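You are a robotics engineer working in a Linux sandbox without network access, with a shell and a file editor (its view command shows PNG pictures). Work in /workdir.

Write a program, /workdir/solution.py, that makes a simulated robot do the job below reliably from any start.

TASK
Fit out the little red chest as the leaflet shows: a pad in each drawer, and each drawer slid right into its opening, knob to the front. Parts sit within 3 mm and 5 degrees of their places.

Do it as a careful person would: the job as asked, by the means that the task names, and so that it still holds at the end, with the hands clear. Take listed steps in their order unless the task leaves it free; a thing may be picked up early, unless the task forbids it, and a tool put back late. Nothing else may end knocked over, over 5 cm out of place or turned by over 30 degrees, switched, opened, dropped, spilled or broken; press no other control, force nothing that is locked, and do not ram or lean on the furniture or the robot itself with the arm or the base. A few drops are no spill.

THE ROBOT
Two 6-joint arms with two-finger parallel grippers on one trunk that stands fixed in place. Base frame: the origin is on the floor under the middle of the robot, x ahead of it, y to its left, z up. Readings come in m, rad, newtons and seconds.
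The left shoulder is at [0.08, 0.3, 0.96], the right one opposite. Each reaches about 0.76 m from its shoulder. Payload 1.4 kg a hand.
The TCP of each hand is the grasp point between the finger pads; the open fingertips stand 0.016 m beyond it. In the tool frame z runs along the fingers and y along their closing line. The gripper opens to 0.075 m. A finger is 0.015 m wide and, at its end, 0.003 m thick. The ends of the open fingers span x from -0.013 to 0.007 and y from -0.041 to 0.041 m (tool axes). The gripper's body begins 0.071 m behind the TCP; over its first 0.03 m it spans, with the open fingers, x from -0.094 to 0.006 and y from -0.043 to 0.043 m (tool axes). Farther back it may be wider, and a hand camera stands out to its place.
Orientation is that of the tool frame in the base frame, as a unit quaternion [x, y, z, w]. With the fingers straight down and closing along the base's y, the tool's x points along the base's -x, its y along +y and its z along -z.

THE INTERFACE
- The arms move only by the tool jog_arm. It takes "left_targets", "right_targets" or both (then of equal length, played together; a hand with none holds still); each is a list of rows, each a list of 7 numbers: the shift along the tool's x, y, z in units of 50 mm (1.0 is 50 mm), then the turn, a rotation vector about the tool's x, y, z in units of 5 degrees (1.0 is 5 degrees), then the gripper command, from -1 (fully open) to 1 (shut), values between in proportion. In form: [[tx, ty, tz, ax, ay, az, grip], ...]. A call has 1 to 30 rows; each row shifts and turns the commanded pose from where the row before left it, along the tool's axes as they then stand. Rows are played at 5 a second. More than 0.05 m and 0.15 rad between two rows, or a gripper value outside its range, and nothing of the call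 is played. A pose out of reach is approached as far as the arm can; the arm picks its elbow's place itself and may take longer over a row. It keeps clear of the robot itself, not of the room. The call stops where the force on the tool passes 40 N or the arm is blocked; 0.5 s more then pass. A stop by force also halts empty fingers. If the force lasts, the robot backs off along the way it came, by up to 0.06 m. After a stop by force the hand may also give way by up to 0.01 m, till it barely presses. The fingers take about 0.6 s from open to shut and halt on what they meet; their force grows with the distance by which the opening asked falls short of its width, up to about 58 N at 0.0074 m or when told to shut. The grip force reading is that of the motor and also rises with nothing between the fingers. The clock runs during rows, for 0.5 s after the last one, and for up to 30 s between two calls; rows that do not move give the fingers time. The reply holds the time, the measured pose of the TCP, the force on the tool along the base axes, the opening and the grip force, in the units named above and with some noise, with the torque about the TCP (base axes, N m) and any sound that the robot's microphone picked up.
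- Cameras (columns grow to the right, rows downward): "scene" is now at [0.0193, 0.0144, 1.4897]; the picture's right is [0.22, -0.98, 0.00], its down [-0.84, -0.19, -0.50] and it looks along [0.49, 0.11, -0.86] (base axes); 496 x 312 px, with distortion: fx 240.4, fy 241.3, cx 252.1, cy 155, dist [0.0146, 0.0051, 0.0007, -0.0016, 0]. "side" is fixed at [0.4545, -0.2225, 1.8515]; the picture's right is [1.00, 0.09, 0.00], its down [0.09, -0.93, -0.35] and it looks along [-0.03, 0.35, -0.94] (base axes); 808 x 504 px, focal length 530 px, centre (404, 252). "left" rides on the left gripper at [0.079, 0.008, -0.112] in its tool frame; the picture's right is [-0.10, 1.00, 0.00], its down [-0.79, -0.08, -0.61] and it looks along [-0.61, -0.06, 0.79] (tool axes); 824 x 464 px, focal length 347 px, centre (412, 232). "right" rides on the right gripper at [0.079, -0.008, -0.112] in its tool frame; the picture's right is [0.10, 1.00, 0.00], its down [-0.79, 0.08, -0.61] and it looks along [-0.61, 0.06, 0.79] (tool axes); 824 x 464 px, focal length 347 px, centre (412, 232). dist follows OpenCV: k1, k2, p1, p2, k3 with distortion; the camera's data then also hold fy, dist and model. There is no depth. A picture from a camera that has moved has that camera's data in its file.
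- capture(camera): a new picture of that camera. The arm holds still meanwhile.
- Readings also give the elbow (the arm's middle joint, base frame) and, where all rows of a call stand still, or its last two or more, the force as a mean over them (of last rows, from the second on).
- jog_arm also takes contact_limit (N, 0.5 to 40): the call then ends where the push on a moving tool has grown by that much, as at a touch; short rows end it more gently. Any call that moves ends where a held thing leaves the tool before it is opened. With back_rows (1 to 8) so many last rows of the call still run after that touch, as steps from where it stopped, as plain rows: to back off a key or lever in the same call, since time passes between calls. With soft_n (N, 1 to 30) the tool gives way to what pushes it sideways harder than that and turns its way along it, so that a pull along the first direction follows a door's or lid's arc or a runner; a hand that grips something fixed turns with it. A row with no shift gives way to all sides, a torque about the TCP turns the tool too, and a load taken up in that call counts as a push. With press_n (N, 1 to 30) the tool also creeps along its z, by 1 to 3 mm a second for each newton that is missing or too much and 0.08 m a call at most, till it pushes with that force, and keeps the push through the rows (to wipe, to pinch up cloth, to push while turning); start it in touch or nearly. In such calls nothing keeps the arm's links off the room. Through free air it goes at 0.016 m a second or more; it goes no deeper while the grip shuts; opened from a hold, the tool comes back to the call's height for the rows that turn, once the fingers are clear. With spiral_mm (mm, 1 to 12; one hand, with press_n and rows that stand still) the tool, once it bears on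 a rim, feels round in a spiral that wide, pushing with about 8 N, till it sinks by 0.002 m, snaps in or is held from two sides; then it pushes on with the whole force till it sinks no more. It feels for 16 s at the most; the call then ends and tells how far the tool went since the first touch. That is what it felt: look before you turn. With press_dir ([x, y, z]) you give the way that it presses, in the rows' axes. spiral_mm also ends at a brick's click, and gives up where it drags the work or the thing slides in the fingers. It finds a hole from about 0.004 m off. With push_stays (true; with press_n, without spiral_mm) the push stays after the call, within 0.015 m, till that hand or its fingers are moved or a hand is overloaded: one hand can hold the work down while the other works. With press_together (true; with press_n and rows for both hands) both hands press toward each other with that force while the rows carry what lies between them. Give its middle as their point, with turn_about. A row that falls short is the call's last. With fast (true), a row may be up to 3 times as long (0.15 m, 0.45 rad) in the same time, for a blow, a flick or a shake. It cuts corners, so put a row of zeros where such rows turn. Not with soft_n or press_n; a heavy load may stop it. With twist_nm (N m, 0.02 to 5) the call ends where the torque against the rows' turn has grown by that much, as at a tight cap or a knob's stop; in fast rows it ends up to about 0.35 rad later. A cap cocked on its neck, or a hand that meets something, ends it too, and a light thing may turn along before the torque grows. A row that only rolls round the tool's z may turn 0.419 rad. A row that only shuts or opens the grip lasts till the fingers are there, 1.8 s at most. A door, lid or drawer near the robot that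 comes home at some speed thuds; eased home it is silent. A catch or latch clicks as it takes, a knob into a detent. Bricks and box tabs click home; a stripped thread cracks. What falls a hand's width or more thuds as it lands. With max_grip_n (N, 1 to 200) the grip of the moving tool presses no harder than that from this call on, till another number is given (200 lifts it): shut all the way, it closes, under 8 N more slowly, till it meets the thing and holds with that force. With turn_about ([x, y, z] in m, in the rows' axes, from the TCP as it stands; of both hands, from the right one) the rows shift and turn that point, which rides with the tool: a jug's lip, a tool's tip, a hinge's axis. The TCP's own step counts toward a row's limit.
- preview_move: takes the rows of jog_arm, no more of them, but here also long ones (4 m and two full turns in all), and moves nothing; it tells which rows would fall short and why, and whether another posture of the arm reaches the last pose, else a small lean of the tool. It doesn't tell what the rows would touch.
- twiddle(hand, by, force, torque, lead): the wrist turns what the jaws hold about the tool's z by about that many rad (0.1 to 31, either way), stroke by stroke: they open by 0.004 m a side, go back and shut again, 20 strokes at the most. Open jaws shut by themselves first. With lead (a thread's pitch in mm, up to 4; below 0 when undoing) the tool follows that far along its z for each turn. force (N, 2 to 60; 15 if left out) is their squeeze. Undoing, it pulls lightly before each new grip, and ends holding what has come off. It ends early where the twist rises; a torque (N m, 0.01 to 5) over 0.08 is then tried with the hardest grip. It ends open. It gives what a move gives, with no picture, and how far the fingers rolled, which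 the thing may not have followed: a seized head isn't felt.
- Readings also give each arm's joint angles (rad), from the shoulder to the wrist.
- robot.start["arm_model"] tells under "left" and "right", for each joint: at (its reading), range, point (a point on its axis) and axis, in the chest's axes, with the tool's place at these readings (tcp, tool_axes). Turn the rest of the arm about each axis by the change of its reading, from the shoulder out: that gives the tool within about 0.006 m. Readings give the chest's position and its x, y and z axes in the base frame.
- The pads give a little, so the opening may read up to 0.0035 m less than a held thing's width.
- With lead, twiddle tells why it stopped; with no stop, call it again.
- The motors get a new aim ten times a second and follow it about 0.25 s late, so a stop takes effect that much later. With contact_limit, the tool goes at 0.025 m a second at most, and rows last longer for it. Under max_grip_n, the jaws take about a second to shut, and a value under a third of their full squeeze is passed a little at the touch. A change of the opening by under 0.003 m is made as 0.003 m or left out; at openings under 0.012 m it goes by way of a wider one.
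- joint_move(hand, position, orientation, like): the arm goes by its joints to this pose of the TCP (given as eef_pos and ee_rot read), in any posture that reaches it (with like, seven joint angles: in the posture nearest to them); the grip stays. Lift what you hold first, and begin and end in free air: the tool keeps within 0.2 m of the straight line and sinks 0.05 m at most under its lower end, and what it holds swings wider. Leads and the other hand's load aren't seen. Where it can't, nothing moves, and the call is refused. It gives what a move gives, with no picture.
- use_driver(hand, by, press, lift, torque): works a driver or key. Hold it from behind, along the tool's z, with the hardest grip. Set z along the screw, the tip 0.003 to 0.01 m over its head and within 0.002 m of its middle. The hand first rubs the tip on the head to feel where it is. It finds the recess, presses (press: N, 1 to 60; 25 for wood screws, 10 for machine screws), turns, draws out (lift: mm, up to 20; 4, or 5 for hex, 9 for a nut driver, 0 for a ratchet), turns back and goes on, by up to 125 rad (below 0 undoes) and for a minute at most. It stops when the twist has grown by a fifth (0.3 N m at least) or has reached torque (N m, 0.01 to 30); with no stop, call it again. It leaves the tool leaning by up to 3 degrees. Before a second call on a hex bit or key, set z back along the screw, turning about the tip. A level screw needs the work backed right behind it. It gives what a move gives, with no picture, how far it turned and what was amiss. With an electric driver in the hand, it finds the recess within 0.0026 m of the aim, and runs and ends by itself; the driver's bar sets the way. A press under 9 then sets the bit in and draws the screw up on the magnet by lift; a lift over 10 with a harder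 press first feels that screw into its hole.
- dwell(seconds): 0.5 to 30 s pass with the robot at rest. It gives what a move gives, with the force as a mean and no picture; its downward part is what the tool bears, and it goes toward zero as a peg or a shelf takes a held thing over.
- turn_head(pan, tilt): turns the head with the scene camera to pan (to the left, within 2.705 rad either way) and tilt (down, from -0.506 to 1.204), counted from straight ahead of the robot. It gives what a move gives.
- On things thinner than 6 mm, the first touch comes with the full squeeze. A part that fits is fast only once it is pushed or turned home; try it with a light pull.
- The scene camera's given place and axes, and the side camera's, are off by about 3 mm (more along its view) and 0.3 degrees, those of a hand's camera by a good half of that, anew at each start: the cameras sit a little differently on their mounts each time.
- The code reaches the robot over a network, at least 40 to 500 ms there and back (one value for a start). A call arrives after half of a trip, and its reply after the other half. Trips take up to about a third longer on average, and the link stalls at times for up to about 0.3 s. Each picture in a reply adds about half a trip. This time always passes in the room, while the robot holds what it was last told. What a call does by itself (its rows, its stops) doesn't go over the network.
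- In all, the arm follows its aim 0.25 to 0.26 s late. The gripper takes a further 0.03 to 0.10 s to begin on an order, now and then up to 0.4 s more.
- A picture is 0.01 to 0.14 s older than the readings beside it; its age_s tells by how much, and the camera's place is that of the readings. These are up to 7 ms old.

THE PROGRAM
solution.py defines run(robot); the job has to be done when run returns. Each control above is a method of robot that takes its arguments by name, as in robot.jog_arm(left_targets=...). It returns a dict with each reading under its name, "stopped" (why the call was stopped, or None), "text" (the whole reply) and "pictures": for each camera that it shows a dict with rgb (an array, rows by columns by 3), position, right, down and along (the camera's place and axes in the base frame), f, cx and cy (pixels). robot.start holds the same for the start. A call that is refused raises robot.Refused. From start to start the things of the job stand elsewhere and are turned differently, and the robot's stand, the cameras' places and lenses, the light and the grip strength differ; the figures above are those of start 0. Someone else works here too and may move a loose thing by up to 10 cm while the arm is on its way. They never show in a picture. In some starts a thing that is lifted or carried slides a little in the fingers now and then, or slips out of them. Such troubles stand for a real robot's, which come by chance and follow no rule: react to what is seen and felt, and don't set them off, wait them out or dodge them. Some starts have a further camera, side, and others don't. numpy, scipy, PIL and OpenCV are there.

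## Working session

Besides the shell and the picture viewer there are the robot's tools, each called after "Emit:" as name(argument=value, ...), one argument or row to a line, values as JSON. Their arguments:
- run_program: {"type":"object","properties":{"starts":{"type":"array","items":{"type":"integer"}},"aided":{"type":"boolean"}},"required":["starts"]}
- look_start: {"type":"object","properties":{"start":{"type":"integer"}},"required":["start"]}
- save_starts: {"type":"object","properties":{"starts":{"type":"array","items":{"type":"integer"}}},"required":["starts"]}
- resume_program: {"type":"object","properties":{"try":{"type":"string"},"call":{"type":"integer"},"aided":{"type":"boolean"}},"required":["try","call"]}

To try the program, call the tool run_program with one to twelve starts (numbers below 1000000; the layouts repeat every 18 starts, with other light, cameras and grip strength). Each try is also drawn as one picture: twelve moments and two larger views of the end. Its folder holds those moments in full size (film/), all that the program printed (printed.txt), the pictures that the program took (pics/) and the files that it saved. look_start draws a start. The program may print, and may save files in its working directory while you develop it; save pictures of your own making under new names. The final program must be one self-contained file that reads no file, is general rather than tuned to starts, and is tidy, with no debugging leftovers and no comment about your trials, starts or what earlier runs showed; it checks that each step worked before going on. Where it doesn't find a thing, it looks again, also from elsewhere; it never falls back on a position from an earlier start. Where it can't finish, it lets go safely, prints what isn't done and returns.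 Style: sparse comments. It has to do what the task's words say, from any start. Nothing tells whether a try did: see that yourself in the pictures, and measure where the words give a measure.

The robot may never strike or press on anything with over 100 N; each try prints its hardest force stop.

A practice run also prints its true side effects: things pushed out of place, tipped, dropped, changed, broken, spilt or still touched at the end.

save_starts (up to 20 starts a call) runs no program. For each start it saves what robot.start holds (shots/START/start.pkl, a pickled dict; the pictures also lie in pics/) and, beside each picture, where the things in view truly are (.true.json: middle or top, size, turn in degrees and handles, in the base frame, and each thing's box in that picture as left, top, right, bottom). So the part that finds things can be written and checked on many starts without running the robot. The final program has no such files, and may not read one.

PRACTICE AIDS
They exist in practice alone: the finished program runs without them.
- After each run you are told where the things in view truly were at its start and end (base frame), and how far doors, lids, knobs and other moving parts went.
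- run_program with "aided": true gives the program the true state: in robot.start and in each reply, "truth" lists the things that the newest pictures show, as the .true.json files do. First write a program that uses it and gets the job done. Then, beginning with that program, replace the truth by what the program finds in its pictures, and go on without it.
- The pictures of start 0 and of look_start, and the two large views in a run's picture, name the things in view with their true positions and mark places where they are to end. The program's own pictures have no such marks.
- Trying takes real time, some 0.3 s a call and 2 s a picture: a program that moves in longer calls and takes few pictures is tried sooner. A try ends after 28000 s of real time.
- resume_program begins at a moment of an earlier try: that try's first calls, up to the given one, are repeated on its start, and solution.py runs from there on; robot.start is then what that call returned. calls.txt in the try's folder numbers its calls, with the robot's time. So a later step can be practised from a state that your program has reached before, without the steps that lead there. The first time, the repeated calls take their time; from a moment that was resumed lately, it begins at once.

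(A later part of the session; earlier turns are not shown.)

```bash
cd /workdir; cat src/f_motions.py src/i_fitter.py
```

```text
# ---------------------------------------------------------------- the hand's paths round the things

SHUT = 0.002
PUSH_STEP = 0.04, 0.6
TIP = shift(0.003, 0, -0.016)


def grasp_pose(tips, end, lean, back):
    """The tool in a part's frame: fingers on its long sides, the camera facing that end of it."""
    sin, cos = np.sin(lean), np.cos(lean)
    at = shift(0, -end * (back + 0.010 * sin + 0.003 * cos), tips + 0.016 * cos + 0.003 * sin)
    return at @ tool(end * np.pi / 2, lean)


def grasp_poses(tips, *styles):
    return np.array([grasp_pose(tips, end, *style) for end in (1, -1) for style in styles + ((-0.3, -0.02),)])


GRASPS = {**dict.fromkeys(DRAWERS, grasp_poses(0.007, (0.55, 0.03), (0.75, 0.03), (0.3, 0.03),
                                               (0.3, 0), (0.55, 0), (0, 0))),
          **dict.fromkeys(PADS, grasp_poses(0.0125, (0.3, 0), (0.55, 0), (0, 0),
                                            (0.72, 0), (0.3, 0.015), (0.55, 0.015)))}
GRASP_COSTS = np.tile(np.r_[0.03 * np.arange(6), 0.4], 2)
OPENING = {**dict.fromkeys(DRAWERS, 0.072), **dict.fromkeys(PADS, 0.066)}
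SLIDING_GRASPS = 2


def descent(T):
    return np.stack([raised(T, 0.035), T], -3)


def filling(end):
    """A pad's poses in its drawer's frame: one end dips in and finds its wall, then the other follows."""
    inside, depth, pitch = np.array([(0.01, -0.018, 0.2), (0.01, 0.008, 0.2), (-0.005, 0.008, 0.2),
                                     (-0.007, 0.006, 0)]).T
    return shift(0, end * (0.042 - inside), 0.030 - depth) @ rx(-end * pitch) @ shift(y=-end * 0.0415)


FILLINGS = np.array([filling(end) @ rz(yaw) for end in (1, -1) for yaw in (0, np.pi)])


def tamping(place):
    """The fingertips' way in a drawer's frame, from the raised part of a pad that lies there to its seat."""
    rise = place[2, :2] + place[:2, 3]
    spot = np.r_[rise / abs(rise).max() * (0.012, 0.026), 0.022]
    start, seat = apply(place, spot)[0], apply(SEATED, spot)[0]
    beyond = seat - np.r_[0.007 * rise / np.linalg.norm(rise), 0]
    return pose(p=np.array([start + 0.025 * UP, start - 0.003 * UP, np.r_[beyond[:2], start[2] - 0.008],
                            beyond - 0.006 * UP]))


def sliding(cell, side):
    """A drawer's poses in the chest's frame: a lower corner enters first and settles into the cell's."""
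    wall, depth, floor, yaw, pitch = np.array([
        (0.005, -0.022, 0.006, 0.13, 0.12), (0.005, -0.008, 0.005, 0.13, 0.12), (0.005, 0.005, 0.005, 0.13, 0.12),
        (0.001, 0.005, -0.001, 0.13, 0.12), (-0.0015, 0.009, -0.001, 0.13, 0.1), (-0.001, 0.015, -0.001, 0.04, 0.05),
        (0.0007, 0.053, 0.0003, 0, 0)]).T
    corner = home(cell) @ shift(side * (CELL_HALF - wall), depth - 0.045, floor)
    return corner @ rz(side * yaw) @ rx(pitch) @ shift(-side * 0.028, -0.045)


SLIDINGS = np.array([[sliding(cell, side) for side in (1, -1)] for cell in range(4)])


def poking(cell, out):
    """The tool's poses in the chest's frame as the edge of the shut fingers pushes a knob home."""
    fingers = tool(np.pi / 2, np.array([[0.6], [0.78]])) @ shift(0.016, 0, -0.0085)
    return home(cell) @ shift(0, np.array([-out - 0.014, 0.006]) - 0.060, 0.015) @ fingers


def pointing(yaw, lean, roll):
    """The tool with the tip of its shut fingers at the origin."""
    return tool(yaw, lean) @ rz(roll) @ TIP


def drawer_hands(floor):
    """Tool poses in a drawer's frame with the fingertips on its floor and the rest clear of its walls."""
    styles = grid(np.arange(12) * np.pi / 6, (0.15, 0.35, 0.5, 0.62, 0.9), np.arange(8) * np.pi / 4)
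    hands = raised(pointing(*styles.T), floor + 0.003)
    balls = placed(hands, hand_balls(SHUT))
    height = balls[..., 2] - balls[..., 3]
    within = np.where(height[..., None] < 0.033, balls[..., :2], 0)
    low, high = within.min(1), within.max(1)
    play = ((0.042, 0.07) - (high - low)) / 2
    good = (play > 0).all(1) & (height.min(1) > floor)
    return np.concatenate([(shift(*(play * (0, end) - (low + high) / 2).T) @ hands)[good] for end in (0, 1, -1)])


def pinch_hands():
    """Tool poses in a pad's frame that take it by one end, straight or a little askance."""
    hands = []
    for end, lean, yaw, tilt in grid((1, -1), (0.9, 0.7, 0.4, 0, -0.5), (0, 0.25, -0.25), (0, 0.2, -0.2)):
        tips = shift(0, -end * (0.031 - 0.02 * abs(yaw)), 0.009 + 0.03 * abs(tilt))
        hands.append(tips @ rz(end * np.pi / 2 + yaw) @ tool(0, lean) @ rx(tilt) @ shift(-0.003, 0, -0.016))
    return np.array(hands)


def push_hands(height, top):
    """Tool poses that touch the plane x = 0, up to the height top, with the fingertips alone."""
    styles = grid((0, 0.6, -0.6, 1.15, -1.15), (0.3, 0.55, 0.85) + (1.15,) * (top < 0.03), np.arange(8) * np.pi / 4)
    hands = raised(pointing(*styles.T), height)
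    x, _, z, r = np.moveaxis(placed(hands, hand_balls(SHUT)), -1, 0)
    low, high = (np.where(part, x + r, -1).max(1)
                 for part in (z < height + 0.014, (z > height + 0.034) & (z - r < top + 0.012)))
    return (shift(-low) @ hands)[(high < low - 0.005) & ((z - r).min(1) > 0.6 * height)]


def hook_hands():
    """Tool poses that reach over the chest and touch the top edge of the plane x = 0 from beyond it."""
    turns = pointing(*grid(np.pi + np.array((0, 0.4, -0.4, 0.8, -0.8)), (0.55, 0.68), [0]).T)
    return shift(-0.021 * turns[:, 0, 2] / turns[:, 2, 2] - 0.005 * abs(turns[:, 0, 1]), 0, 0.07) @ turns


def strokes(kind):
    """Spots to push at, in the middle and at both ends of each face, and how the thing then moves (vx, vy, turn)."""
    half, frames, twists = SHAPES[kind].half, [], []
    for face, end in itertools.product(range(4), (0, 1, -1)):
        yaw, (depth, width) = face * np.pi / 2, np.roll(half, face)
        aside = end * (width - 0.011)
        turn = -aside / np.sum((0.75 * half + 0.006) ** 2)
        frames.append(rz(yaw) @ shift(-depth, aside))
        twists.append(np.r_[rz(yaw)[:2, 0], turn] / np.hypot(1 / PUSH_STEP[0], turn / PUSH_STEP[1]))
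    return np.array(frames), np.array(twists)


def pushed(twist, share):
    vx, vy, turn = np.moveaxis(twist * np.asarray(share)[..., None], -1, 0)
    return rz(turn / 2) @ shift(vx * np.sinc(turn / 2 / np.pi), vy * np.sinc(turn / 2 / np.pi)) @ rz(turn / 2)


def chest_pushes():
    """Tool poses and costs by stroke and style. The open front is pushed at its plinth; hooks take a face's middle."""
    hands = np.concatenate([push_hands(0.026, 0.091), hook_hands()])
    hooked, (face, end) = hands[:, 2, 3] > 0.06, grid(range(4), range(3)).T[..., None]
    plinth = (face == 1) & ~hooked
    return raised(hands, -0.014 * plinth), hooked, np.where(hooked, np.where(end, np.inf, 0.2), 0.5 * plinth)


PUSH_HANDS, HOOKED, PUSH_COSTS = chest_pushes()
PUSH_FRAMES, PUSH_TWISTS = strokes("chest")
TOPPLE_HANDS = push_hands(0.04, 0.056)


def toppling(kind, T):
    """For a part on its side: the fingertips' way against its upper edge, and where it then comes to lie."""
    shape = SHAPES[kind]
    frame = on_table(*apply(T, (0, 0, shape.height))[0, :2], np.arctan2(-T[1, 2], -T[0, 2]))
    way = frame @ shift(np.array([-0.014, -0.014, 0.035]), 0, np.array([0.035, 0, 0]))
    return way, facing(frame @ shift(shape.height + shape.half[0]), T)


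@functools.lru_cache(maxsize=None)
def gestures(kind, filled):
    """Ways to move a part over the table, in its frame: tool poses, opening, the hand's shifts, the part's moves.

    A drawer is drawn by its floor, and not sideways, which would tip it; a pad is pinched at one end, or nudged.
    """
    angle, length = grid(np.arange(16) * np.pi / 8, (0.03, 0.05, 0.075, 0.1, 0.13, 0.16, 0.2)).T
    angle, length = (a[(abs(np.cos(angle)) < 0.75) | (kind in PADS)] for a in (angle, length))
    ways = np.c_[np.cos(angle), np.sin(angle), 0 * angle]
    slack = 1 / (abs(ways[:, :2]) / (0.008, 0.014)).max(1) if kind in DRAWERS and not filled else 0.0
    draws = np.linspace(0, ways.T * (length + slack + 0.006), 3).transpose(2, 0, 1), pose(p=ways * length[:, None])
    if kind in DRAWERS:
        return [(drawer_hands(0.025 if filled else 0.005), SHUT, *draws)]
    found = [(pinch_hands(), WIDEST, *draws)]
    for frame, twist in zip(*strokes(kind)):
        moves = pushed(twist, np.outer((0.7, 1.4), (0, 0.5, 1)))
        shifts = (moves @ frame @ shift(np.array((-0.012, 0.004, 0.004))) - frame)[..., :3, 3]
        found.append((frame @ push_hands(0.009, 0.022), SHUT, shifts, moves[:, -1]))
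    return found



# ---------------------------------------------------------------- planning

BLOCKED, FLUSH = 2.5, 0.0015


def cheapest(cost):
    return np.unravel_index(np.argmin(cost), cost.shape)


def bulk(path, opening):
    return placed(path, hand_balls(opening)).reshape(-1, 4)


class Fitter(Handler):
    """Chooses the next action from the map alone, so that it can go on from whatever has happened."""

    def __init__(self, robot):
        super().__init__(robot)
        self.reserved, self.fixed = [], []

    def crowding(self, balls, *but):
        """Cost of each row of balls for the parts that are in its way, or nearly."""
        cost = np.zeros(balls.shape[:-2])
        for thing in self.world.things(*but):
            distance = thing.distance(balls)
            cost += np.where(distance > 0.004, 40 * np.maximum(0.014 - distance, 0),
                             np.inf if thing in self.fixed else BLOCKED)
        return cost

    def effort(self, paths, opening, *but, margin=0.0):
        """Cost, for each arm, of each path of tool poses; infinite where that arm can't follow it."""
        cost = np.full((2,) + paths.shape[:-3], np.inf)
        margin -= 0.0015 * min(self.stuck, 4)
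        for arm, own in zip(self.arms, cost):
            q, slack = arm.joints(paths)
            good = slack.min(-1) > 0.04 + 5 * margin
            if good.any():
                balls = arm.balls(q[good], opening).reshape(good.sum(), -1, 4)
                free = (self.world.room(balls) > 0.007 + margin) & (self.world.headroom(balls) > 0.003)
                strain = 3 * np.maximum(0.22 - slack.min(-1)[good], 0)
                own[good] = np.where(free, strain + self.crowding(balls, *but), np.inf)
            for snag in arm.snags:
                way, angle = gap(paths, snag)
                own += 0.7 * ((way < 0.03) & (angle < 0.2)).any(-1)
        return cost + self.whim(cost.shape)

    def grasping(self, thing, places, margin=0.0):
        """Cost of each grasp of the thing at each place, for each arm."""
        paths = descent(places[:, None] @ GRASPS[thing.kind])
        return GRASP_COSTS + self.effort(paths, OPENING[thing.kind], thing, margin=margin)

    def spacing(self, thing, places, solids):
        """Distance of the thing at each place from these balls, seen from above."""
        points = apply(places, grid(*np.linspace(-SHAPES[thing.kind].half, SHAPES[thing.kind].half, 4).T, [0]))
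        balls = np.vstack([np.zeros((1, 4)), *solids])
        balls = balls[balls[:, 2] - balls[:, 3] < TABLE + 0.045]
        distance, index = cKDTree(balls[:, :2]).query(points[..., :2])
        return (distance - balls[index, 3]).min(-1)

    def berths(self, thing, places):
        """Cost of leaving the thing at each place."""
        world = self.world
        others = [placed(other.T, outline(other.kind)) for other in world.things(thing)]
        space = np.minimum(self.spacing(thing, places, others + self.reserved[-1:]), world.footing(thing.kind, places))
        good = (space > 0.02) & (world.room(placed(places, outline(thing.kind))) > 0.035)
        unwelcome = self.spacing(thing, places, self.reserved) < 0.025
        return np.where(good, 15 * np.maximum(0.045 - space, 0) + 1.2 * unwelcome, np.inf)

    def places(self, thing):
        places = grid(np.arange(0.24, 0.64, 0.035), np.arange(-0.5, 0.5, 0.035), np.arange(12) * np.pi / 6)
        places = on_table(*(places + self.random.uniform(-0.5, 0.5, places.shape) * (0.02, 0.02, 0.5)).T)
        return places[self.berths(thing, places) < np.inf]

    def dragging(self, thing):
        """Rows of drags: the place it leads to, what it sweeps, hand poses, opening, shifts, and cost by arm and pose."""
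        rows, rim = [], outline(thing.kind)
        # A part that already touches another may slide along it.
        rim = rim - (0, 0, 0, np.clip(0.006 - self.world.clearance(placed(thing.T, rim), thing), 0, 0.0065))
        for hands, opening, shifts, moves in gestures(thing.kind, bool(thing.inside)):
            steps = np.concatenate([shifts[:, :1] + 0.045 * UP, shifts], 1)
            awkward = 0.3 * (1 + hands[:, 2, 2]) + 0.4 * bool(rows)
            awkward += 8 * abs(hands[:, 1, 3] + 0.016 * hands[:, 1, 2]) + (opening > SHUT) * (1 - abs(hands[:, 0, 1])) * 4
            first = self.effort(thing.T @ pose(p=steps[0, :2]) @ hands[:, None], opening, thing) + awkward
            best = np.argsort(first)[:, :12].ravel()
            paths = thing.T @ pose(p=steps)[:, None] @ hands[best, None]
            costs = (self.effort(paths, opening, thing) + awkward[best]).transpose(1, 0, 2)
            for place, way, cost in zip(thing.T @ moves, shifts, costs):
                if cost.min() < np.inf:
                    swept = placed(np.linspace(thing.T, place, 9)[1:], rim).reshape(-1, 4)
                    cost += self.crowding(swept, thing) + 6 * gap(place, thing.T)[0]
                    if self.world.room(swept) > 0.004:
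                        rows.append((place, swept, hands[best], opening, way, cost))
        return rows

    def remoteness(self, thing, places):
        """Cost of places from which the thing has to be dragged further; infinite if they gain nothing."""
        places = np.concatenate([thing.T[None], places])
        hands, opening, *_ = gestures(thing.kind, bool(thing.inside))[0]
        far = 20 * np.hypot(places[:, 0, 3] - 0.4, np.maximum(abs(places[:, 1, 3]) - 0.3, 0))
        cost = far + self.effort(descent(places[:, None] @ hands), opening, thing).min((0, 2))
        cost[self.world.footing(thing.kind, places) < 0.005] = np.inf
        gains = (cost < cost[0] - 0.08 * max(4 - self.stuck, 0)) & (far < far[0] + 0.3)
        return np.where(gains, cost, np.inf)[1:]

    def remote(self):
        """The parts that can't be grasped where they are."""
        return [part for part in self.world.parts if self.grasping(part, part.T[None]).min() == np.inf]

    def make_room(self, balls, *but):
        """Move one part out of the way of these balls; returns whether there was one."""
        self.reserved.append(balls)
        parts = [part for part in self.world.things(self.world.chest, *but) if part.distance(balls) <= 0.004]
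        if parts:
            self.fixed += but
            self.bring(parts[self.random.integers(len(parts)) if self.stuck else 0], rest=lambda grasps: 0.0)
        return bool(parts)

    def bring(self, thing, goal=np.inf, rest=lambda grasps: np.inf):
        """Take the next step towards holding the thing by a grasp that the goal allows, or leaving it at rest.
< truncated lines 295-300 >
...l, now.shape), None
        if (now + goal).min() > 1.3:
            drags = [] if askew(thing.T) else self.dragging(thing)
            places = np.array([drag[0] for drag in drags] + list(self.places(thing)))
            grasps = self.grasping(thing, places, 0.005)
            grasps[grasps >= BLOCKED] = np.inf
            berths = self.berths(thing, places) + 1.5 * gap(places, thing.T)[0]
            for _ in range(3):
                lying = berths + np.minimum(rest(grasps), 1 + (grasps + holding[:, None]).min((0, 2)))
                holding = np.minimum(goal, (grasps + lying[:, None]).min(1))
            costs = np.array([drag[-1].min() for drag in drags]) + 1.5
            onward = lying[:len(drags)]
            if drags and min(onward.min(), (now + holding).min()) == np.inf:
                onward = self.remoteness(thing, places[:len(drags)])
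            if drags and (costs + onward).min() < (now + holding).min():
                place, swept, hands, opening, shifts, cost = drags[np.argmin(costs + onward)]
                a, h = cheapest(cost)
                if not self.make_room(np.vstack([swept, bulk(thing.T @ pose(p=shifts) @ hands[h], opening)]), thing):
                    self.drag(self.arms[a], thing, hands[h], opening, shifts, place)
                return None
        a, g = cheapest(now + holding)
        if (now + holding)[a, g] == np.inf:
            raise NoWay(f"no way to handle the {thing.kind} part")
        grasp = GRASPS[thing.kind][g]
        if self.make_room(bulk(descent(thing.T @ grasp), OPENING[thing.kind]), thing):
            return None
        self.pick(self.arms[a], thing, grasp)
        if holding[a, g] == np.broadcast_to(goal, now.shape)[a, g]:
            return a, g
        self.put(self.arms[a], places[np.argmin(grasps[a, :, g] + lying)])
        return None

    def supply(self, cell):
        """Work towards a pad in this cell's drawer."""
        drawer = self.world.drawers[cell]
        rivals = [other for other, kind in zip(self.world.drawers, PADS) if kind == PADS[cell] and not other.inside]
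        pads = sorted((part for part in self.world.parts if part.kind == PADS[cell]),
                      key=lambda pad: sum(gap(pad.T, other.T)[0] * (1 if other is drawer else -1) for other in rivals))
        paths = drawer.T @ FILLINGS[:, [0, 1, 3]] @ GRASPS[PADS[cell]][:, None, None]
        for pad in pads:
            cost = self.effort(paths, 0.06, drawer, pad)
            with contextlib.suppress(NoWay):
                if cost.min() > 0.7:
                    self.bring(drawer, rest=lambda grasps: 3 * np.sort(grasps, 2)[..., :4].mean(2).min(0))
                elif held := self.bring(pad, np.where(cost < BLOCKED, cost, np.inf).min(2)):
                    self.fill(self.arms[held[0]], drawer, FILLINGS[cost[held].argmin()])
                return
        raise NoWay(f"no way to get a pad into the {drawer.kind} drawer")

    def seat(self, drawer):
        hands = pointing(*grid(np.arange(12) * np.pi / 6, (0.2, 0.45, 0.7), (0, 1.57, -1.57)).T)
        paths = drawer.T @ tamping(drawer.inside[0][1]) @ hands[:, None]
        cost = self.effort(paths, SHUT, drawer) + hands[:, 2, 2]
        a, h = cheapest(cost)
        if not self.make_room(bulk(paths[h], SHUT), drawer):
            self.tamp(self.arms[a], drawer, hands[h])

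    def level(self, part):
        """Work towards a fallen part lying flat: tip it back, lift it off, or take away what it leans on."""
        if abs(part.T[2, 0]) > 0.85:
            way, landing = toppling(part.kind, part.T)
            paths, swept = way @ TOPPLE_HANDS[:, None], placed(landing, outline(part.kind))
            cost = self.effort(paths, SHUT, part) + TOPPLE_HANDS[:, 2, 2]
            a, h = cheapest(cost)
            if cost[a, h] < np.inf:
                if not self.make_room(np.vstack([swept, bulk(paths[h], SHUT)]), part):
                    self.topple(self.arms[a], part, TOPPLE_HANDS[h])
                return
        if self.grasping(part, part.T[None]).min() < BLOCKED:
            self.bring(part, rest=lambda grasps: 0.0)
        elif not self.make_room(placed(part.T, outline(part.kind) + (0, 0, 0, 0.006)), part):
            part.lose()
            raise NoWay(f"no way to lift the {part.kind} part")

    def access(self, chests, cell, margin=0.0):
        """Cost of sliding this cell's drawer into the chest at these poses, by arm, pose, grasp and side."""
        world = self.world
        ways = chests[:, None, None] @ SLIDINGS[cell][:, [0, 4, -1]]
        paths = ways[:, None] @ GRASPS["teal"][:SLIDING_GRASPS, None, None]
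        but = world.chest, world.drawers[cell]
        cost = self.effort(paths, 0.068, *but, margin=margin)
        pokes = self.effort(chests[:, None, None] @ poking(cell, 0.04), SHUT, *world.things(), margin=margin)
        return cost + pokes.min((0, 2))[:, None, None]

    def corridor(self, chest):
        return placed(chest, grid(np.linspace(-0.07, 0.07, 8), np.linspace(-0.18, -0.05, 8), [0.02], [0.01]))

    def turn_chest(self, cell):
        """Search for pushes after which the chest's front can be reached, and make the first."""
        world, chest = self.world, self.world.chest
        parts, verge = world.things(chest), np.clip(world.footing("chest", chest.T[None])[0] / 2, 0.001, 0.015)
        remote = self.remote()

        def final(states, margin):
            """Cost of the chest staying at these poses."""
            cost = np.max([self.access(states, c, margin).min((0, 2, 3)) for c in range(cell, 4)], 0)
            hindrance = sum(np.maximum(0.36 - gap(states, part.T)[0], 0) for part in remote)
            return np.minimum(cost, 1.5) + np.where(cost < np.inf, 15 * hindrance, np.inf)

        def standing(states):
            return (world.footing("chest", states) > verge) & (world.room(placed(states, outline("chest"))) > 0.012)

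        def hit(balls):
            return np.array([part.distance(balls) <= 0.004 for part in parts], bool)

        goals = on_table(*grid(np.arange(0.26, 0.64, 0.03), np.arange(-0.4, 0.4, 0.03), np.arange(24) * np.pi / 12).T)
        goals = goals[standing(goals)]
        entries = goals[:, None] @ np.array([SLIDINGS[c, 0, i] for c in (0, 3) for i in (0, -1)]) @ GRASPS["teal"][0]
        goals = goals[np.any([arm.joints(entries)[1].min(1) > 0.1 for arm in self.arms], 0)]
        goals = goals[world.room(self.corridor(goals)) > 0.035]
        if not len(goals):
            raise NoWay("no place for the chest")
        goals = cKDTree(np.c_[goals[:, :2, 3] / 0.035, goals[:, :2, 0] / 0.35])

        moves = pushed(PUSH_TWISTS, 1.0)
        hands = np.stack([PUSH_FRAMES @ shift(-0.016), moves @ PUSH_FRAMES], 1)[:, None] @ PUSH_HANDS[:, :, None]
        beam, best = [(0.0, chest.T, [], np.zeros(len(parts), bool))], (np.inf, None)
        for _ in range(18):
            grown = []
            for cost, state, plan, moved in beam:
                after = state @ moves
                efforts = PUSH_COSTS + self.effort(state @ hands, SHUT, *world.things(), margin=0.004)
                for stroke in np.flatnonzero(standing(after) & (efforts.min((0, 2)) < np.inf)):
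                    a, h = cheapest(efforts[:, stroke])
                    going_on = bool(plan) and plan[-1][0] == stroke and efforts[plan[-1][1], stroke, plan[-1][2]] < 1
                    a, h = plan[-1][1:3] if going_on else (a, h)
                    balls = np.vstack([bulk(state @ hands[stroke, h], SHUT),
                                       placed(after[stroke], outline("chest") + (0, 0, 0, 0.006))])
                    now = moved | hit(balls)
                    price = (0.4 if going_on else 1.0) + efforts[a, stroke, h] + 1.2 * (now.sum() - moved.sum())
                    price += 15 * max(min(np.hypot(*(after[stroke, :3, 3] - arm.base)[:2]) for arm in self.arms) - 0.5, 0)
                    grown.append((cost + price, after[stroke], plan + [(stroke, a, h, balls)], now))
            if not grown:
                break
            states = np.array([node[1] for node in grown])
            costs = np.array([node[0] for node in grown])
            to_go = goals.query(np.c_[states[:, :2, 3] / 0.035, states[:, :2, 0] / 0.35])[0]
            for i in [i for i in np.argsort(costs) if to_go[i] < 0.8 and costs[i] < best[0]][:25]:
                total = costs[i] + 2 * final(states[i, None], 0.008)[0]
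                if total < best[0]:
                    best = total, grown[i]
            beam, taken = [], set()
            for i in np.argsort(costs + 0.9 * to_go):
                key = tuple(np.round(np.r_[states[i, :2, 3] / 0.02, yaw_of(states[i]) / 0.2]))
                if key not in taken and len(beam) < 14 and costs[i] + 0.4 * to_go[i] + 0.4 < best[0]:
                    beam.append(grown[i])
                    taken.add(key)
        if best[1] is None:
            raise NoWay("no way to push the chest round")
        _, state, plan, _ = best[1]
        count = 1 + (len(plan) > 1 and plan[1][:3] == plan[0][:3])
        self.reserved += [np.vstack([self.corridor(state)] + [step[3] for step in plan])]
        if not self.make_room(np.vstack([step[3] for step in plan[:count]])):
            stroke, a, h, _ = plan[0]
            self.push(self.arms[a], stroke, h, count)

    def fetch(self):
        """Bring in a part that lies out of reach, before the chest comes to stand in the way."""
        before = self.stuck
        for part, stuck in itertools.product(self.remote(), (before, 2)):
            self.stuck = stuck
            with contextlib.suppress(NoWay):
                self.bring(part, rest=lambda grasps: 3 * grasps.min((0, 2)))
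                return True
        self.stuck = before
        return False

    def install(self, cell):
        """Work towards this cell's drawer being in the chest."""
        world, chest, drawer = self.world, self.world.chest, self.world.drawers[cell]
        cost = self.access(chest.T[None], cell)[:, 0]
        if cost.min() == np.inf:
            return self.fetch() or self.turn_chest(cell)
        self.reserved.append(self.corridor(chest.T))
        a, g, side = cheapest(cost)
        way = chest.T @ SLIDINGS[cell, side]
        if self.make_room(np.vstack([bulk(way @ GRASPS[drawer.kind][g], 0.068),
                                     *placed(way, outline(drawer.kind) + (0, 0, 0, 0.006))]), drawer):
            return
        goal = np.full((2, len(GRASP_COSTS)), np.inf)
        goal[:, :SLIDING_GRASPS] = np.where(cost < BLOCKED, cost, np.inf).min(2)
        if held := self.bring(drawer, goal):
            self.slide(self.arms[held[0]], cell, SLIDINGS[cell, cost[held].argmin()])

    def close(self, cell):
        world = self.world
        paths = world.chest.T @ poking(cell, world.out[cell])
        cost = self.effort(paths, SHUT, world.chest)
        a, style = cheapest(cost)
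        if cost.min() == np.inf:
            self.turn_chest(cell)
        elif not self.make_room(bulk(paths[style], SHUT)):
            self.poke(self.arms[a], cell, style)

    def advance(self):
        """Do the next thing that the job needs; returns False when nothing is left."""
        world, cell = self.world, len(self.world.out)
        self.reserved, self.fixed = [], [world.chest]
        if fallen := [part for part in world.parts if askew(part.T)]:
            self.level(fallen[0])
        elif ajar := [i for i, out in enumerate(world.out) if out > FLUSH and world.drawers[i].poked < 8]:
            self.close(ajar[0])
        elif cell == 4:
            return False
        elif not self.front_known:
            self.find_front()
        elif self.stuck > 4 and self.stuck % 2:
            self.turn_chest(cell)
        elif not world.drawers[cell].inside:
            if self.access(world.chest.T[None], cell).min() < np.inf:
                self.reserved.append(self.corridor(world.chest.T))
            self.reserved.append(np.zeros((0, 4)))
            self.supply(cell)
        elif not world.drawers[cell].seated():
            self.seat(world.drawers[cell])
        else:
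            self.install(cell)
        return True

    def set_down(self, arm):
        """Put the load on a free spot nearby, away from whatever has gone missing."""
        world, thing = self.world, arm.load
        view = self.head_view(*HEAD[0])
        self.review(view)
        self.find(view, LEVEL)
        self.reserved = [np.array([[*lost.last[:3, 3], 0.14] for lost in self.missing()]).reshape(-1, 4)]
        places = np.concatenate([[flat(thing.last), flat(arm.pose @ arm.held)], self.places(thing)])
        cost = self.effort(descent(places @ inv(arm.held)), OPENING[thing.kind])[self.arms.index(arm)]
        cost += self.berths(thing, places).clip(0, 9) + 3 * gap(places, arm.pose @ arm.held)[0]
        for i in np.argsort(cost)[:3]:
            if cost[i] < np.inf and arm.load and not arm.empty():
                with contextlib.suppress(Trouble):
                    self.put(arm, places[i])
        if arm.load:
            self.let_go(arm)

    def free_hands(self):
        """Let go safely of whatever is held, and park the arms."""
        arm, load = self.busy, self.busy and self.busy.load
        if arm:
            if load and not arm.empty():
                self.withdraw(arm, 0.02)
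                self.set_down(arm)
            if self.missing() or self.setbacks > 1:
                self.withdraw(arm, max(TABLE + 0.14 - arm.pose[2, 3], 0.02))
        for arm in self.arms:
            if arm is self.busy or abs(arm.q - PARK).max() > 0.2:
                self.park(arm)
        if load in self.missing():
            self.seek(load)
            self.free_hands()

    def work(self):
        troubles = 0
        for _ in range(200):
            try:
                self.free_hands()
                if troubles > 40:
                    return
                self.survey()
                if not self.advance():
                    return
                self.setbacks, self.stuck = max(self.setbacks - 1, 0), 0
            except (Trouble, ValueError, self.robot.Refused) as trouble:
                print("Looking again:", trouble)
                troubles += 1
                self.setbacks += 1
                self.stuck += isinstance(trouble, NoWay)
                if troubles > 44:
                    return

    def left_undone(self):
        world = self.world
        for cell, drawer in enumerate(world.drawers):
            if not drawer.seated():
                yield f"no pad is seated in the {drawer.kind} drawer"
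            if cell >= len(world.out) or world.out[cell] > FLUSH:
                yield f"the {drawer.kind} drawer isn't home in its opening"


def run(robot):
    fitter = Fitter(robot)
    fitter.work()
    with contextlib.suppress(Trouble, ValueError, robot.Refused):
        fitter.free_hands()
    undone = "; ".join(fitter.left_undone())
    print(f"Not done: {undone}" if undone else "Each drawer has its pad and is home")
```

```bash
cd /workdir; cat src/h_handler.py; sed -n 115,135p src/i_fitter.py
```

```text
# ---------------------------------------------------------------- handling

class Handler(Observer):
    """The single actions. Each measures first, checks what it did, and raises Trouble if that is amiss."""

    def reach(self, arm, T):
        q, slack = arm.joints(T)
        if slack < 0:
            raise Trouble(f"out of the {arm.name} arm's reach")
        self.travel(arm, q)

    def holding(self, arm):
        least, most = (0.024, 0.05) if arm.load.kind in PADS else (0.051, 0.059)
        return least < arm.opening < most

    def regard(self, arm, view):
        """Find the load between the fingers anew, as it may have slid."""
        load, others = arm.load.squeezed(arm.opening), self.world.items()
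        fits = [refit(view, load, arm.pose @ arm.held, others, GRIPPED, SLIPPED)]
        if fits[0][1] < 0.33:
            fits += [fit(view, load, arm.pose @ ry(swing) @ arm.held, others, SLIPPED) for swing in (0.2, -0.2)]
        T, support, _ = max(fits, key=lambda f: f[1] * len(edge_matches(view, load.items(f[0]) + others, 3)[0]))
        if support < 0.28 or not self.holding(arm):
            raise Trouble(f"the {arm.load.kind} part isn't held as it should be")
        arm.held = inv(arm.pose) @ T

    def release(self, arm, T):
        """Open the fingers; their load is then taken to be at T."""
        thing, arm.load = arm.load, None
        arm.grip(OPENING[thing.kind] - 0.004)
        thing.T = T

    def withdraw(self, arm, height=0.04):
        arm.follow([arm.nearest(raised(arm.pose, height))], SLOW)

    def pick(self, arm, thing, grasp):
        arm.grip(OPENING[thing.kind])
        view = self.inspect(arm, thing, thing.T @ grasp)
        if thing.kind in DRAWERS and knob_lead(view, thing, thing.T, self.world.items(thing)) < -0.12:
            thing.T = turned(thing.T)
            raise Trouble(f"the {thing.kind} drawer's knob is at its other end")
        if thing.inside and thing.tamped < 4:
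            self.check_pad(view, thing)
        above, at = descent(thing.T @ grasp)
        if self.world.clearance(placed(at, hand_balls(arm.opening)), thing) < 0.001:
            raise Trouble(f"no room for the fingers at the {thing.kind} part")
        self.reach(arm, above)
        arm.settle(above, 0.003)
        arm.line([at], SLOW)
        if gap(arm.pose, at)[0] > 0.009:
            arm.snags.append(at)
            raise Trouble(f"the fingers met something at the {thing.kind} part")
        arm.settle(at, 0.002)
        held = inv(arm.pose) @ thing.T
        arm.grip(0.0)
        arm.load, arm.held = thing, held
        thing.lose()
        if not self.holding(arm):
            self.release(arm, thing.last)
            self.withdraw(arm)
            raise Trouble(f"the fingers missed the {thing.kind} part")
        arm.line([above], SLOW)
        self.regard(arm, view := arm.look())
        if thing.kind in DRAWERS and knob_lead(view, thing, arm.pose @ arm.held, self.world.items()) < -0.12:
            arm.held, thing.last = turned(arm.held), turned(thing.last)
            raise Trouble(f"the {thing.kind} drawer is held by the wrong end")

    def put(self, arm, place):
        self.reach(arm, raised(place, 0.03) @ inv(arm.held))
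        with contextlib.suppress(Trouble):
            self.regard(arm, arm.look())
        if arm.opening < SHUT:
            raise Trouble(f"the {arm.load.kind} part has slipped out")
        arm.line([raised(place, 0.008) @ inv(arm.held)], SLOW)
        arm.line([raised(place, -0.001) @ inv(arm.held)], CREEP, False)
        self.release(arm, flat(arm.pose @ arm.held))
        self.withdraw(arm)

    def let_go(self, arm):
        """Lower the load where it is, for want of a way to a better place."""
        thing, T = arm.load, arm.pose @ arm.held
        with contextlib.suppress(Trouble):
            arm.follow([arm.nearest(raised(arm.pose, TABLE - corners(thing.kind, T)[:, 2].min()))], CREEP, False)
        self.release(arm, flat(T))
        thing.lose()
        self.withdraw(arm)

    def drag(self, arm, thing, hand, opening, shifts, place):
        """Move a part over the table with the fingertips."""
        arm.grip(opening)
        self.inspect(arm, thing, thing.T @ hand)
        stroke = pose(p=shifts @ flat(thing.T)[:3, :3].T) @ thing.T @ hand
        self.reach(arm, raised(stroke[0], 0.045))
        arm.settle(raised(stroke[0], 0.04), 0.003)
        arm.line([raised(stroke[0], 0.01)], SLOW)
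        arm.snags.append(stroke[0])
        stroke = raised(stroke, -0.008 * (thing.kind in DRAWERS))
        try:
            arm.line(stroke[:1], CREEP, False)
            arm.grip(0.0 if opening > SHUT else SHUT)
            thing.T = place
            arm.line(stroke[1:], 2 * CREEP, False)
        finally:
            arm.grip(opening)
        back = (stroke[0] - stroke[-1])[:3, 3]
        arm.line([pose(p=0.015 * UP + 0.005 * back / np.linalg.norm(back)) @ arm.pose], CREEP, False)
        self.withdraw(arm)

    def topple(self, arm, part, hand):
        """Tip a part that lies on its side back onto its bottom."""
        arm.grip(SHUT)
        way, landing = toppling(part.kind, part.T)
        above, beside, beyond = way @ hand
        self.reach(arm, above)
        arm.line([beside], SLOW)
        part.T, part.last = None, landing
        arm.line([beyond], 2 * CREEP, False)
        self.withdraw(arm)

    def push(self, arm, stroke, style, count):
        """Push the chest at one spot, the fingers following that spot as it turns."""
        chest, hand, lag = self.world.chest, PUSH_HANDS[stroke, style], 0.014 if HOOKED[style] else 0.004
        arm.grip(SHUT)
        yaw = np.arctan2(*(chest.T[:3, 3] - arm.base)[1::-1])
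        self.inspect(arm, chest, pose(p=chest.T[:3, 3]) @ rz(yaw) @ shift(-0.09, 0, 0.07) @ tool(0, 0.3))
        states = chest.T @ pushed(PUSH_TWISTS[stroke], np.linspace(0, count, 4 * count + 1))
        frames = states @ PUSH_FRAMES[stroke]
        self.reach(arm, frames[0] @ shift(-0.016) @ hand)
        arm.line([frames[0] @ shift(-0.002) @ hand], SLOW)
        chest.T = states[len(states) // 2]
        arm.line(frames @ shift(lag) @ hand, 2 * CREEP, False)
        chest.T = states[-1]
        arm.line([frames[-1] @ shift(-0.018) @ hand], SLOW)

    def fill(self, arm, drawer, filling):
        """Set the held pad into the drawer, and see that it lies on the drawer's floor."""
        pad = arm.load
        self.regard(arm, self.inspect(arm, drawer, drawer.T @ filling[0] @ inv(arm.held)))
        self.reach(arm, drawer.T @ filling[0] @ inv(arm.held))
        self.regard(arm, arm.look())
        path = drawer.T @ filling @ inv(arm.held)
        arm.settle(path[0], 0.002)
        arm.line(path[1:2], SLOW)
        arm.settle(path[1], 0.002)
        arm.line(path[2:], CREEP, False)
        self.release(arm, None)
        for _ in range(4):
            if arm.opening < 0.056:
                arm.grip(0.04)
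                arm.line([raised(arm.pose, 0.005)], CREEP, False)
                arm.grip(0.062)
        self.withdraw(arm)
        drawer.inside = [(pad.kind, SEATED)]
        self.world.parts.remove(pad)
        self.check_pad(self.inspect(arm, drawer, path[-1]), drawer)

    def check_pad(self, view, drawer):
        kind = drawer.inside[0][0]
        place = lodging(view, drawer, kind, self.world.items(drawer))
        drawer.inside = [] if place is None else [(kind, place)]
        if place is None:
            self.world.parts.append(Thing(kind, last=drawer.T))
        if not drawer.seated():
            raise Trouble(f"the {drawer.kind} drawer's pad isn't seated")

    def tamp(self, arm, drawer, hand):
        """Stroke a pad that is caught on the rim into its drawer, and press it down."""
        arm.grip(SHUT)
        near = drawer.T @ shift(z=0.05) @ hand
        self.inspect(arm, drawer, near)
        above, *stroke = drawer.T @ tamping(drawer.inside[0][1]) @ hand
        self.reach(arm, above)
        arm.line(stroke, CREEP, False)
        drawer.tamped += 1
        self.withdraw(arm)
        self.check_pad(self.inspect(arm, drawer, near), drawer)

    def sight(self, arm):
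        """Measure the chest and the load in one picture; returns the load's pose in the chest's frame."""
        view, chest = arm.look(), self.world.chest
        T, support, _ = refit(view, chest, chest.T, arm.carried(arm.pose), NEAR, ROUGH)
        if support < 0.22:
            raise Trouble("the chest isn't where it was")
        chest.T = T
        self.regard(arm, view)
        return inv(T) @ arm.pose @ arm.held

    def guide(self, arm, stage):
        """Lead the held drawer through these poses in the chest's frame; returns how far its back is off."""
        arm.line(self.world.chest.T @ stage @ inv(arm.held), CREEP, False)
        return ((self.sight(arm) - stage[-1]) @ (0, 0.045, 0, 1))[:3]

    def slide(self, arm, cell, sliding):
        """Slide the held drawer half way into its cell."""
        world, chest = self.world, self.world.chest
        self.regard(arm, self.inspect(arm, chest, chest.T @ sliding[0] @ inv(arm.held)))
        self.reach(arm, chest.T @ sliding[0] @ inv(arm.held))
        try:
            self.sight(arm)
            arm.line(chest.T @ sliding[1:2] @ inv(arm.held), CREEP, False)
            arm.settle(chest.T @ sliding[1] @ inv(arm.held))
            self.sight(arm)
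            miss = self.guide(arm, sliding[2:-1])
            note('    miss', np.round(miss * 1000, 1))
            if np.linalg.norm(miss) > 0.008:
                self.front_known = cell > 0
                raise Trouble(f"the {arm.load.kind} drawer missed its opening")
            to_go = (sliding[-1] - sliding[-2])[1, 3] - miss[1]
            for _ in range(4):
                if to_go > 0.007 and np.hypot(miss[0], miss[2]) < 0.008:
                    step = min(to_go + 0.002, 0.025)
                    miss = self.guide(arm, sliding[-1:] @ shift(y=step - to_go))
                    to_go -= step + miss[1]
                    note('    miss', np.round(miss * 1000, 1), 'to go %.0f' % (1000 * to_go))
            if to_go > 0.02 or np.hypot(miss[0], miss[2]) > 0.006:
                raise Trouble(f"the {arm.load.kind} drawer jams in its opening")
        except Trouble:
            depth = (inv(sliding[0]) @ inv(chest.T) @ arm.pose @ arm.held)[1, 3]
            arm.line([pose(p=-depth * chest.T[:3, 1]) @ arm.pose], 2 * CREEP, False)
            raise
        self.release(arm, None)
        world.set_in(cell, (home(cell) - sliding[-1])[1, 3] + to_go)
        arm.line([raised(arm.pose, 0.012), pose(p=0.03 * UP - 0.02 * chest.T[:3, 1]) @ arm.pose], SLOW)

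    def gauge(self, arm, near):
        """Measure how far the drawers in the chest stand out."""
        world, chest = self.world, self.world.chest
        view = self.inspect(arm, chest, near)
        for i, drawer in enumerate(world.drawers[:len(world.out)]):
            others = [item for item in chest.items() if item[0] not in (drawer.kind, *PADS)]
            T, support, _ = fit(view, drawer, chest.T @ home(i) @ shift(y=-world.out[i]), others, DRAWN)
            if support > 0.3:
                world.set_in(i, -(inv(chest.T @ home(i)) @ T)[1, 3])
            elif world.out[i] > 0.02 and i == len(world.out) - 1:
                T = self.locate(view, drawer, view.open, others, ROUGH)
                if T is not None and not askew(T):
                    world.take_out(flat(T))
                    raise Trouble(f"the {drawer.kind} drawer has fallen out of its opening")

    def poke(self, arm, cell, style):
        """Push a drawer home by its knob."""
        world, chest = self.world, self.world.chest
        arm.grip(SHUT)
        self.gauge(arm, chest.T @ poking(cell, world.out[cell])[style, 0])
        start, end = chest.T @ poking(cell, world.out[cell])[style]
        self.reach(arm, start)
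        arm.settle(start)
        arm.line([end], 1.5 * CREEP, False)
        world.set_in(cell, min(world.out[cell] / 2, 0.002))
        world.drawers[cell].poked += 1
        arm.line([pose(p=-0.025 * chest.T[:3, 1]) @ end], SLOW)
        self.gauge(arm, arm.pose)
        if parts:
            self.fixed += but
            self.bring(parts[self.random.integers(len(parts)) if self.stuck else 0], rest=lambda grasps: 0.0)
        return bool(parts)

    def bring(self, thing, goal=np.inf, rest=lambda grasps: np.inf):
        """Take the next step towards holding the thing by a grasp that the goal allows, or leaving it at rest.

        goal is the cost of going on with each arm and grasp; rest gives that of each place.
        Returns the arm and the grasp's number once the thing is held in such a way.
        """
        now = self.grasping(thing, thing.T[None])[:, 0]
        holding, places = np.broadcast_to(goal, now.shape), None
        if (now + goal).min() > 1.3:
            drags = [] if askew(thing.T) else self.dragging(thing)
            places = np.array([drag[0] for drag in drags] + list(self.places(thing)))
            grasps = self.grasping(thing, places, 0.005)
            grasps[grasps >= BLOCKED] = np.inf
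            berths = self.berths(thing, places) + 1.5 * gap(places, thing.T)[0]
            for _ in range(3):
                lying = berths + np.minimum(rest(grasps), 1 + (grasps + holding[:, None]).min((0, 2)))
```

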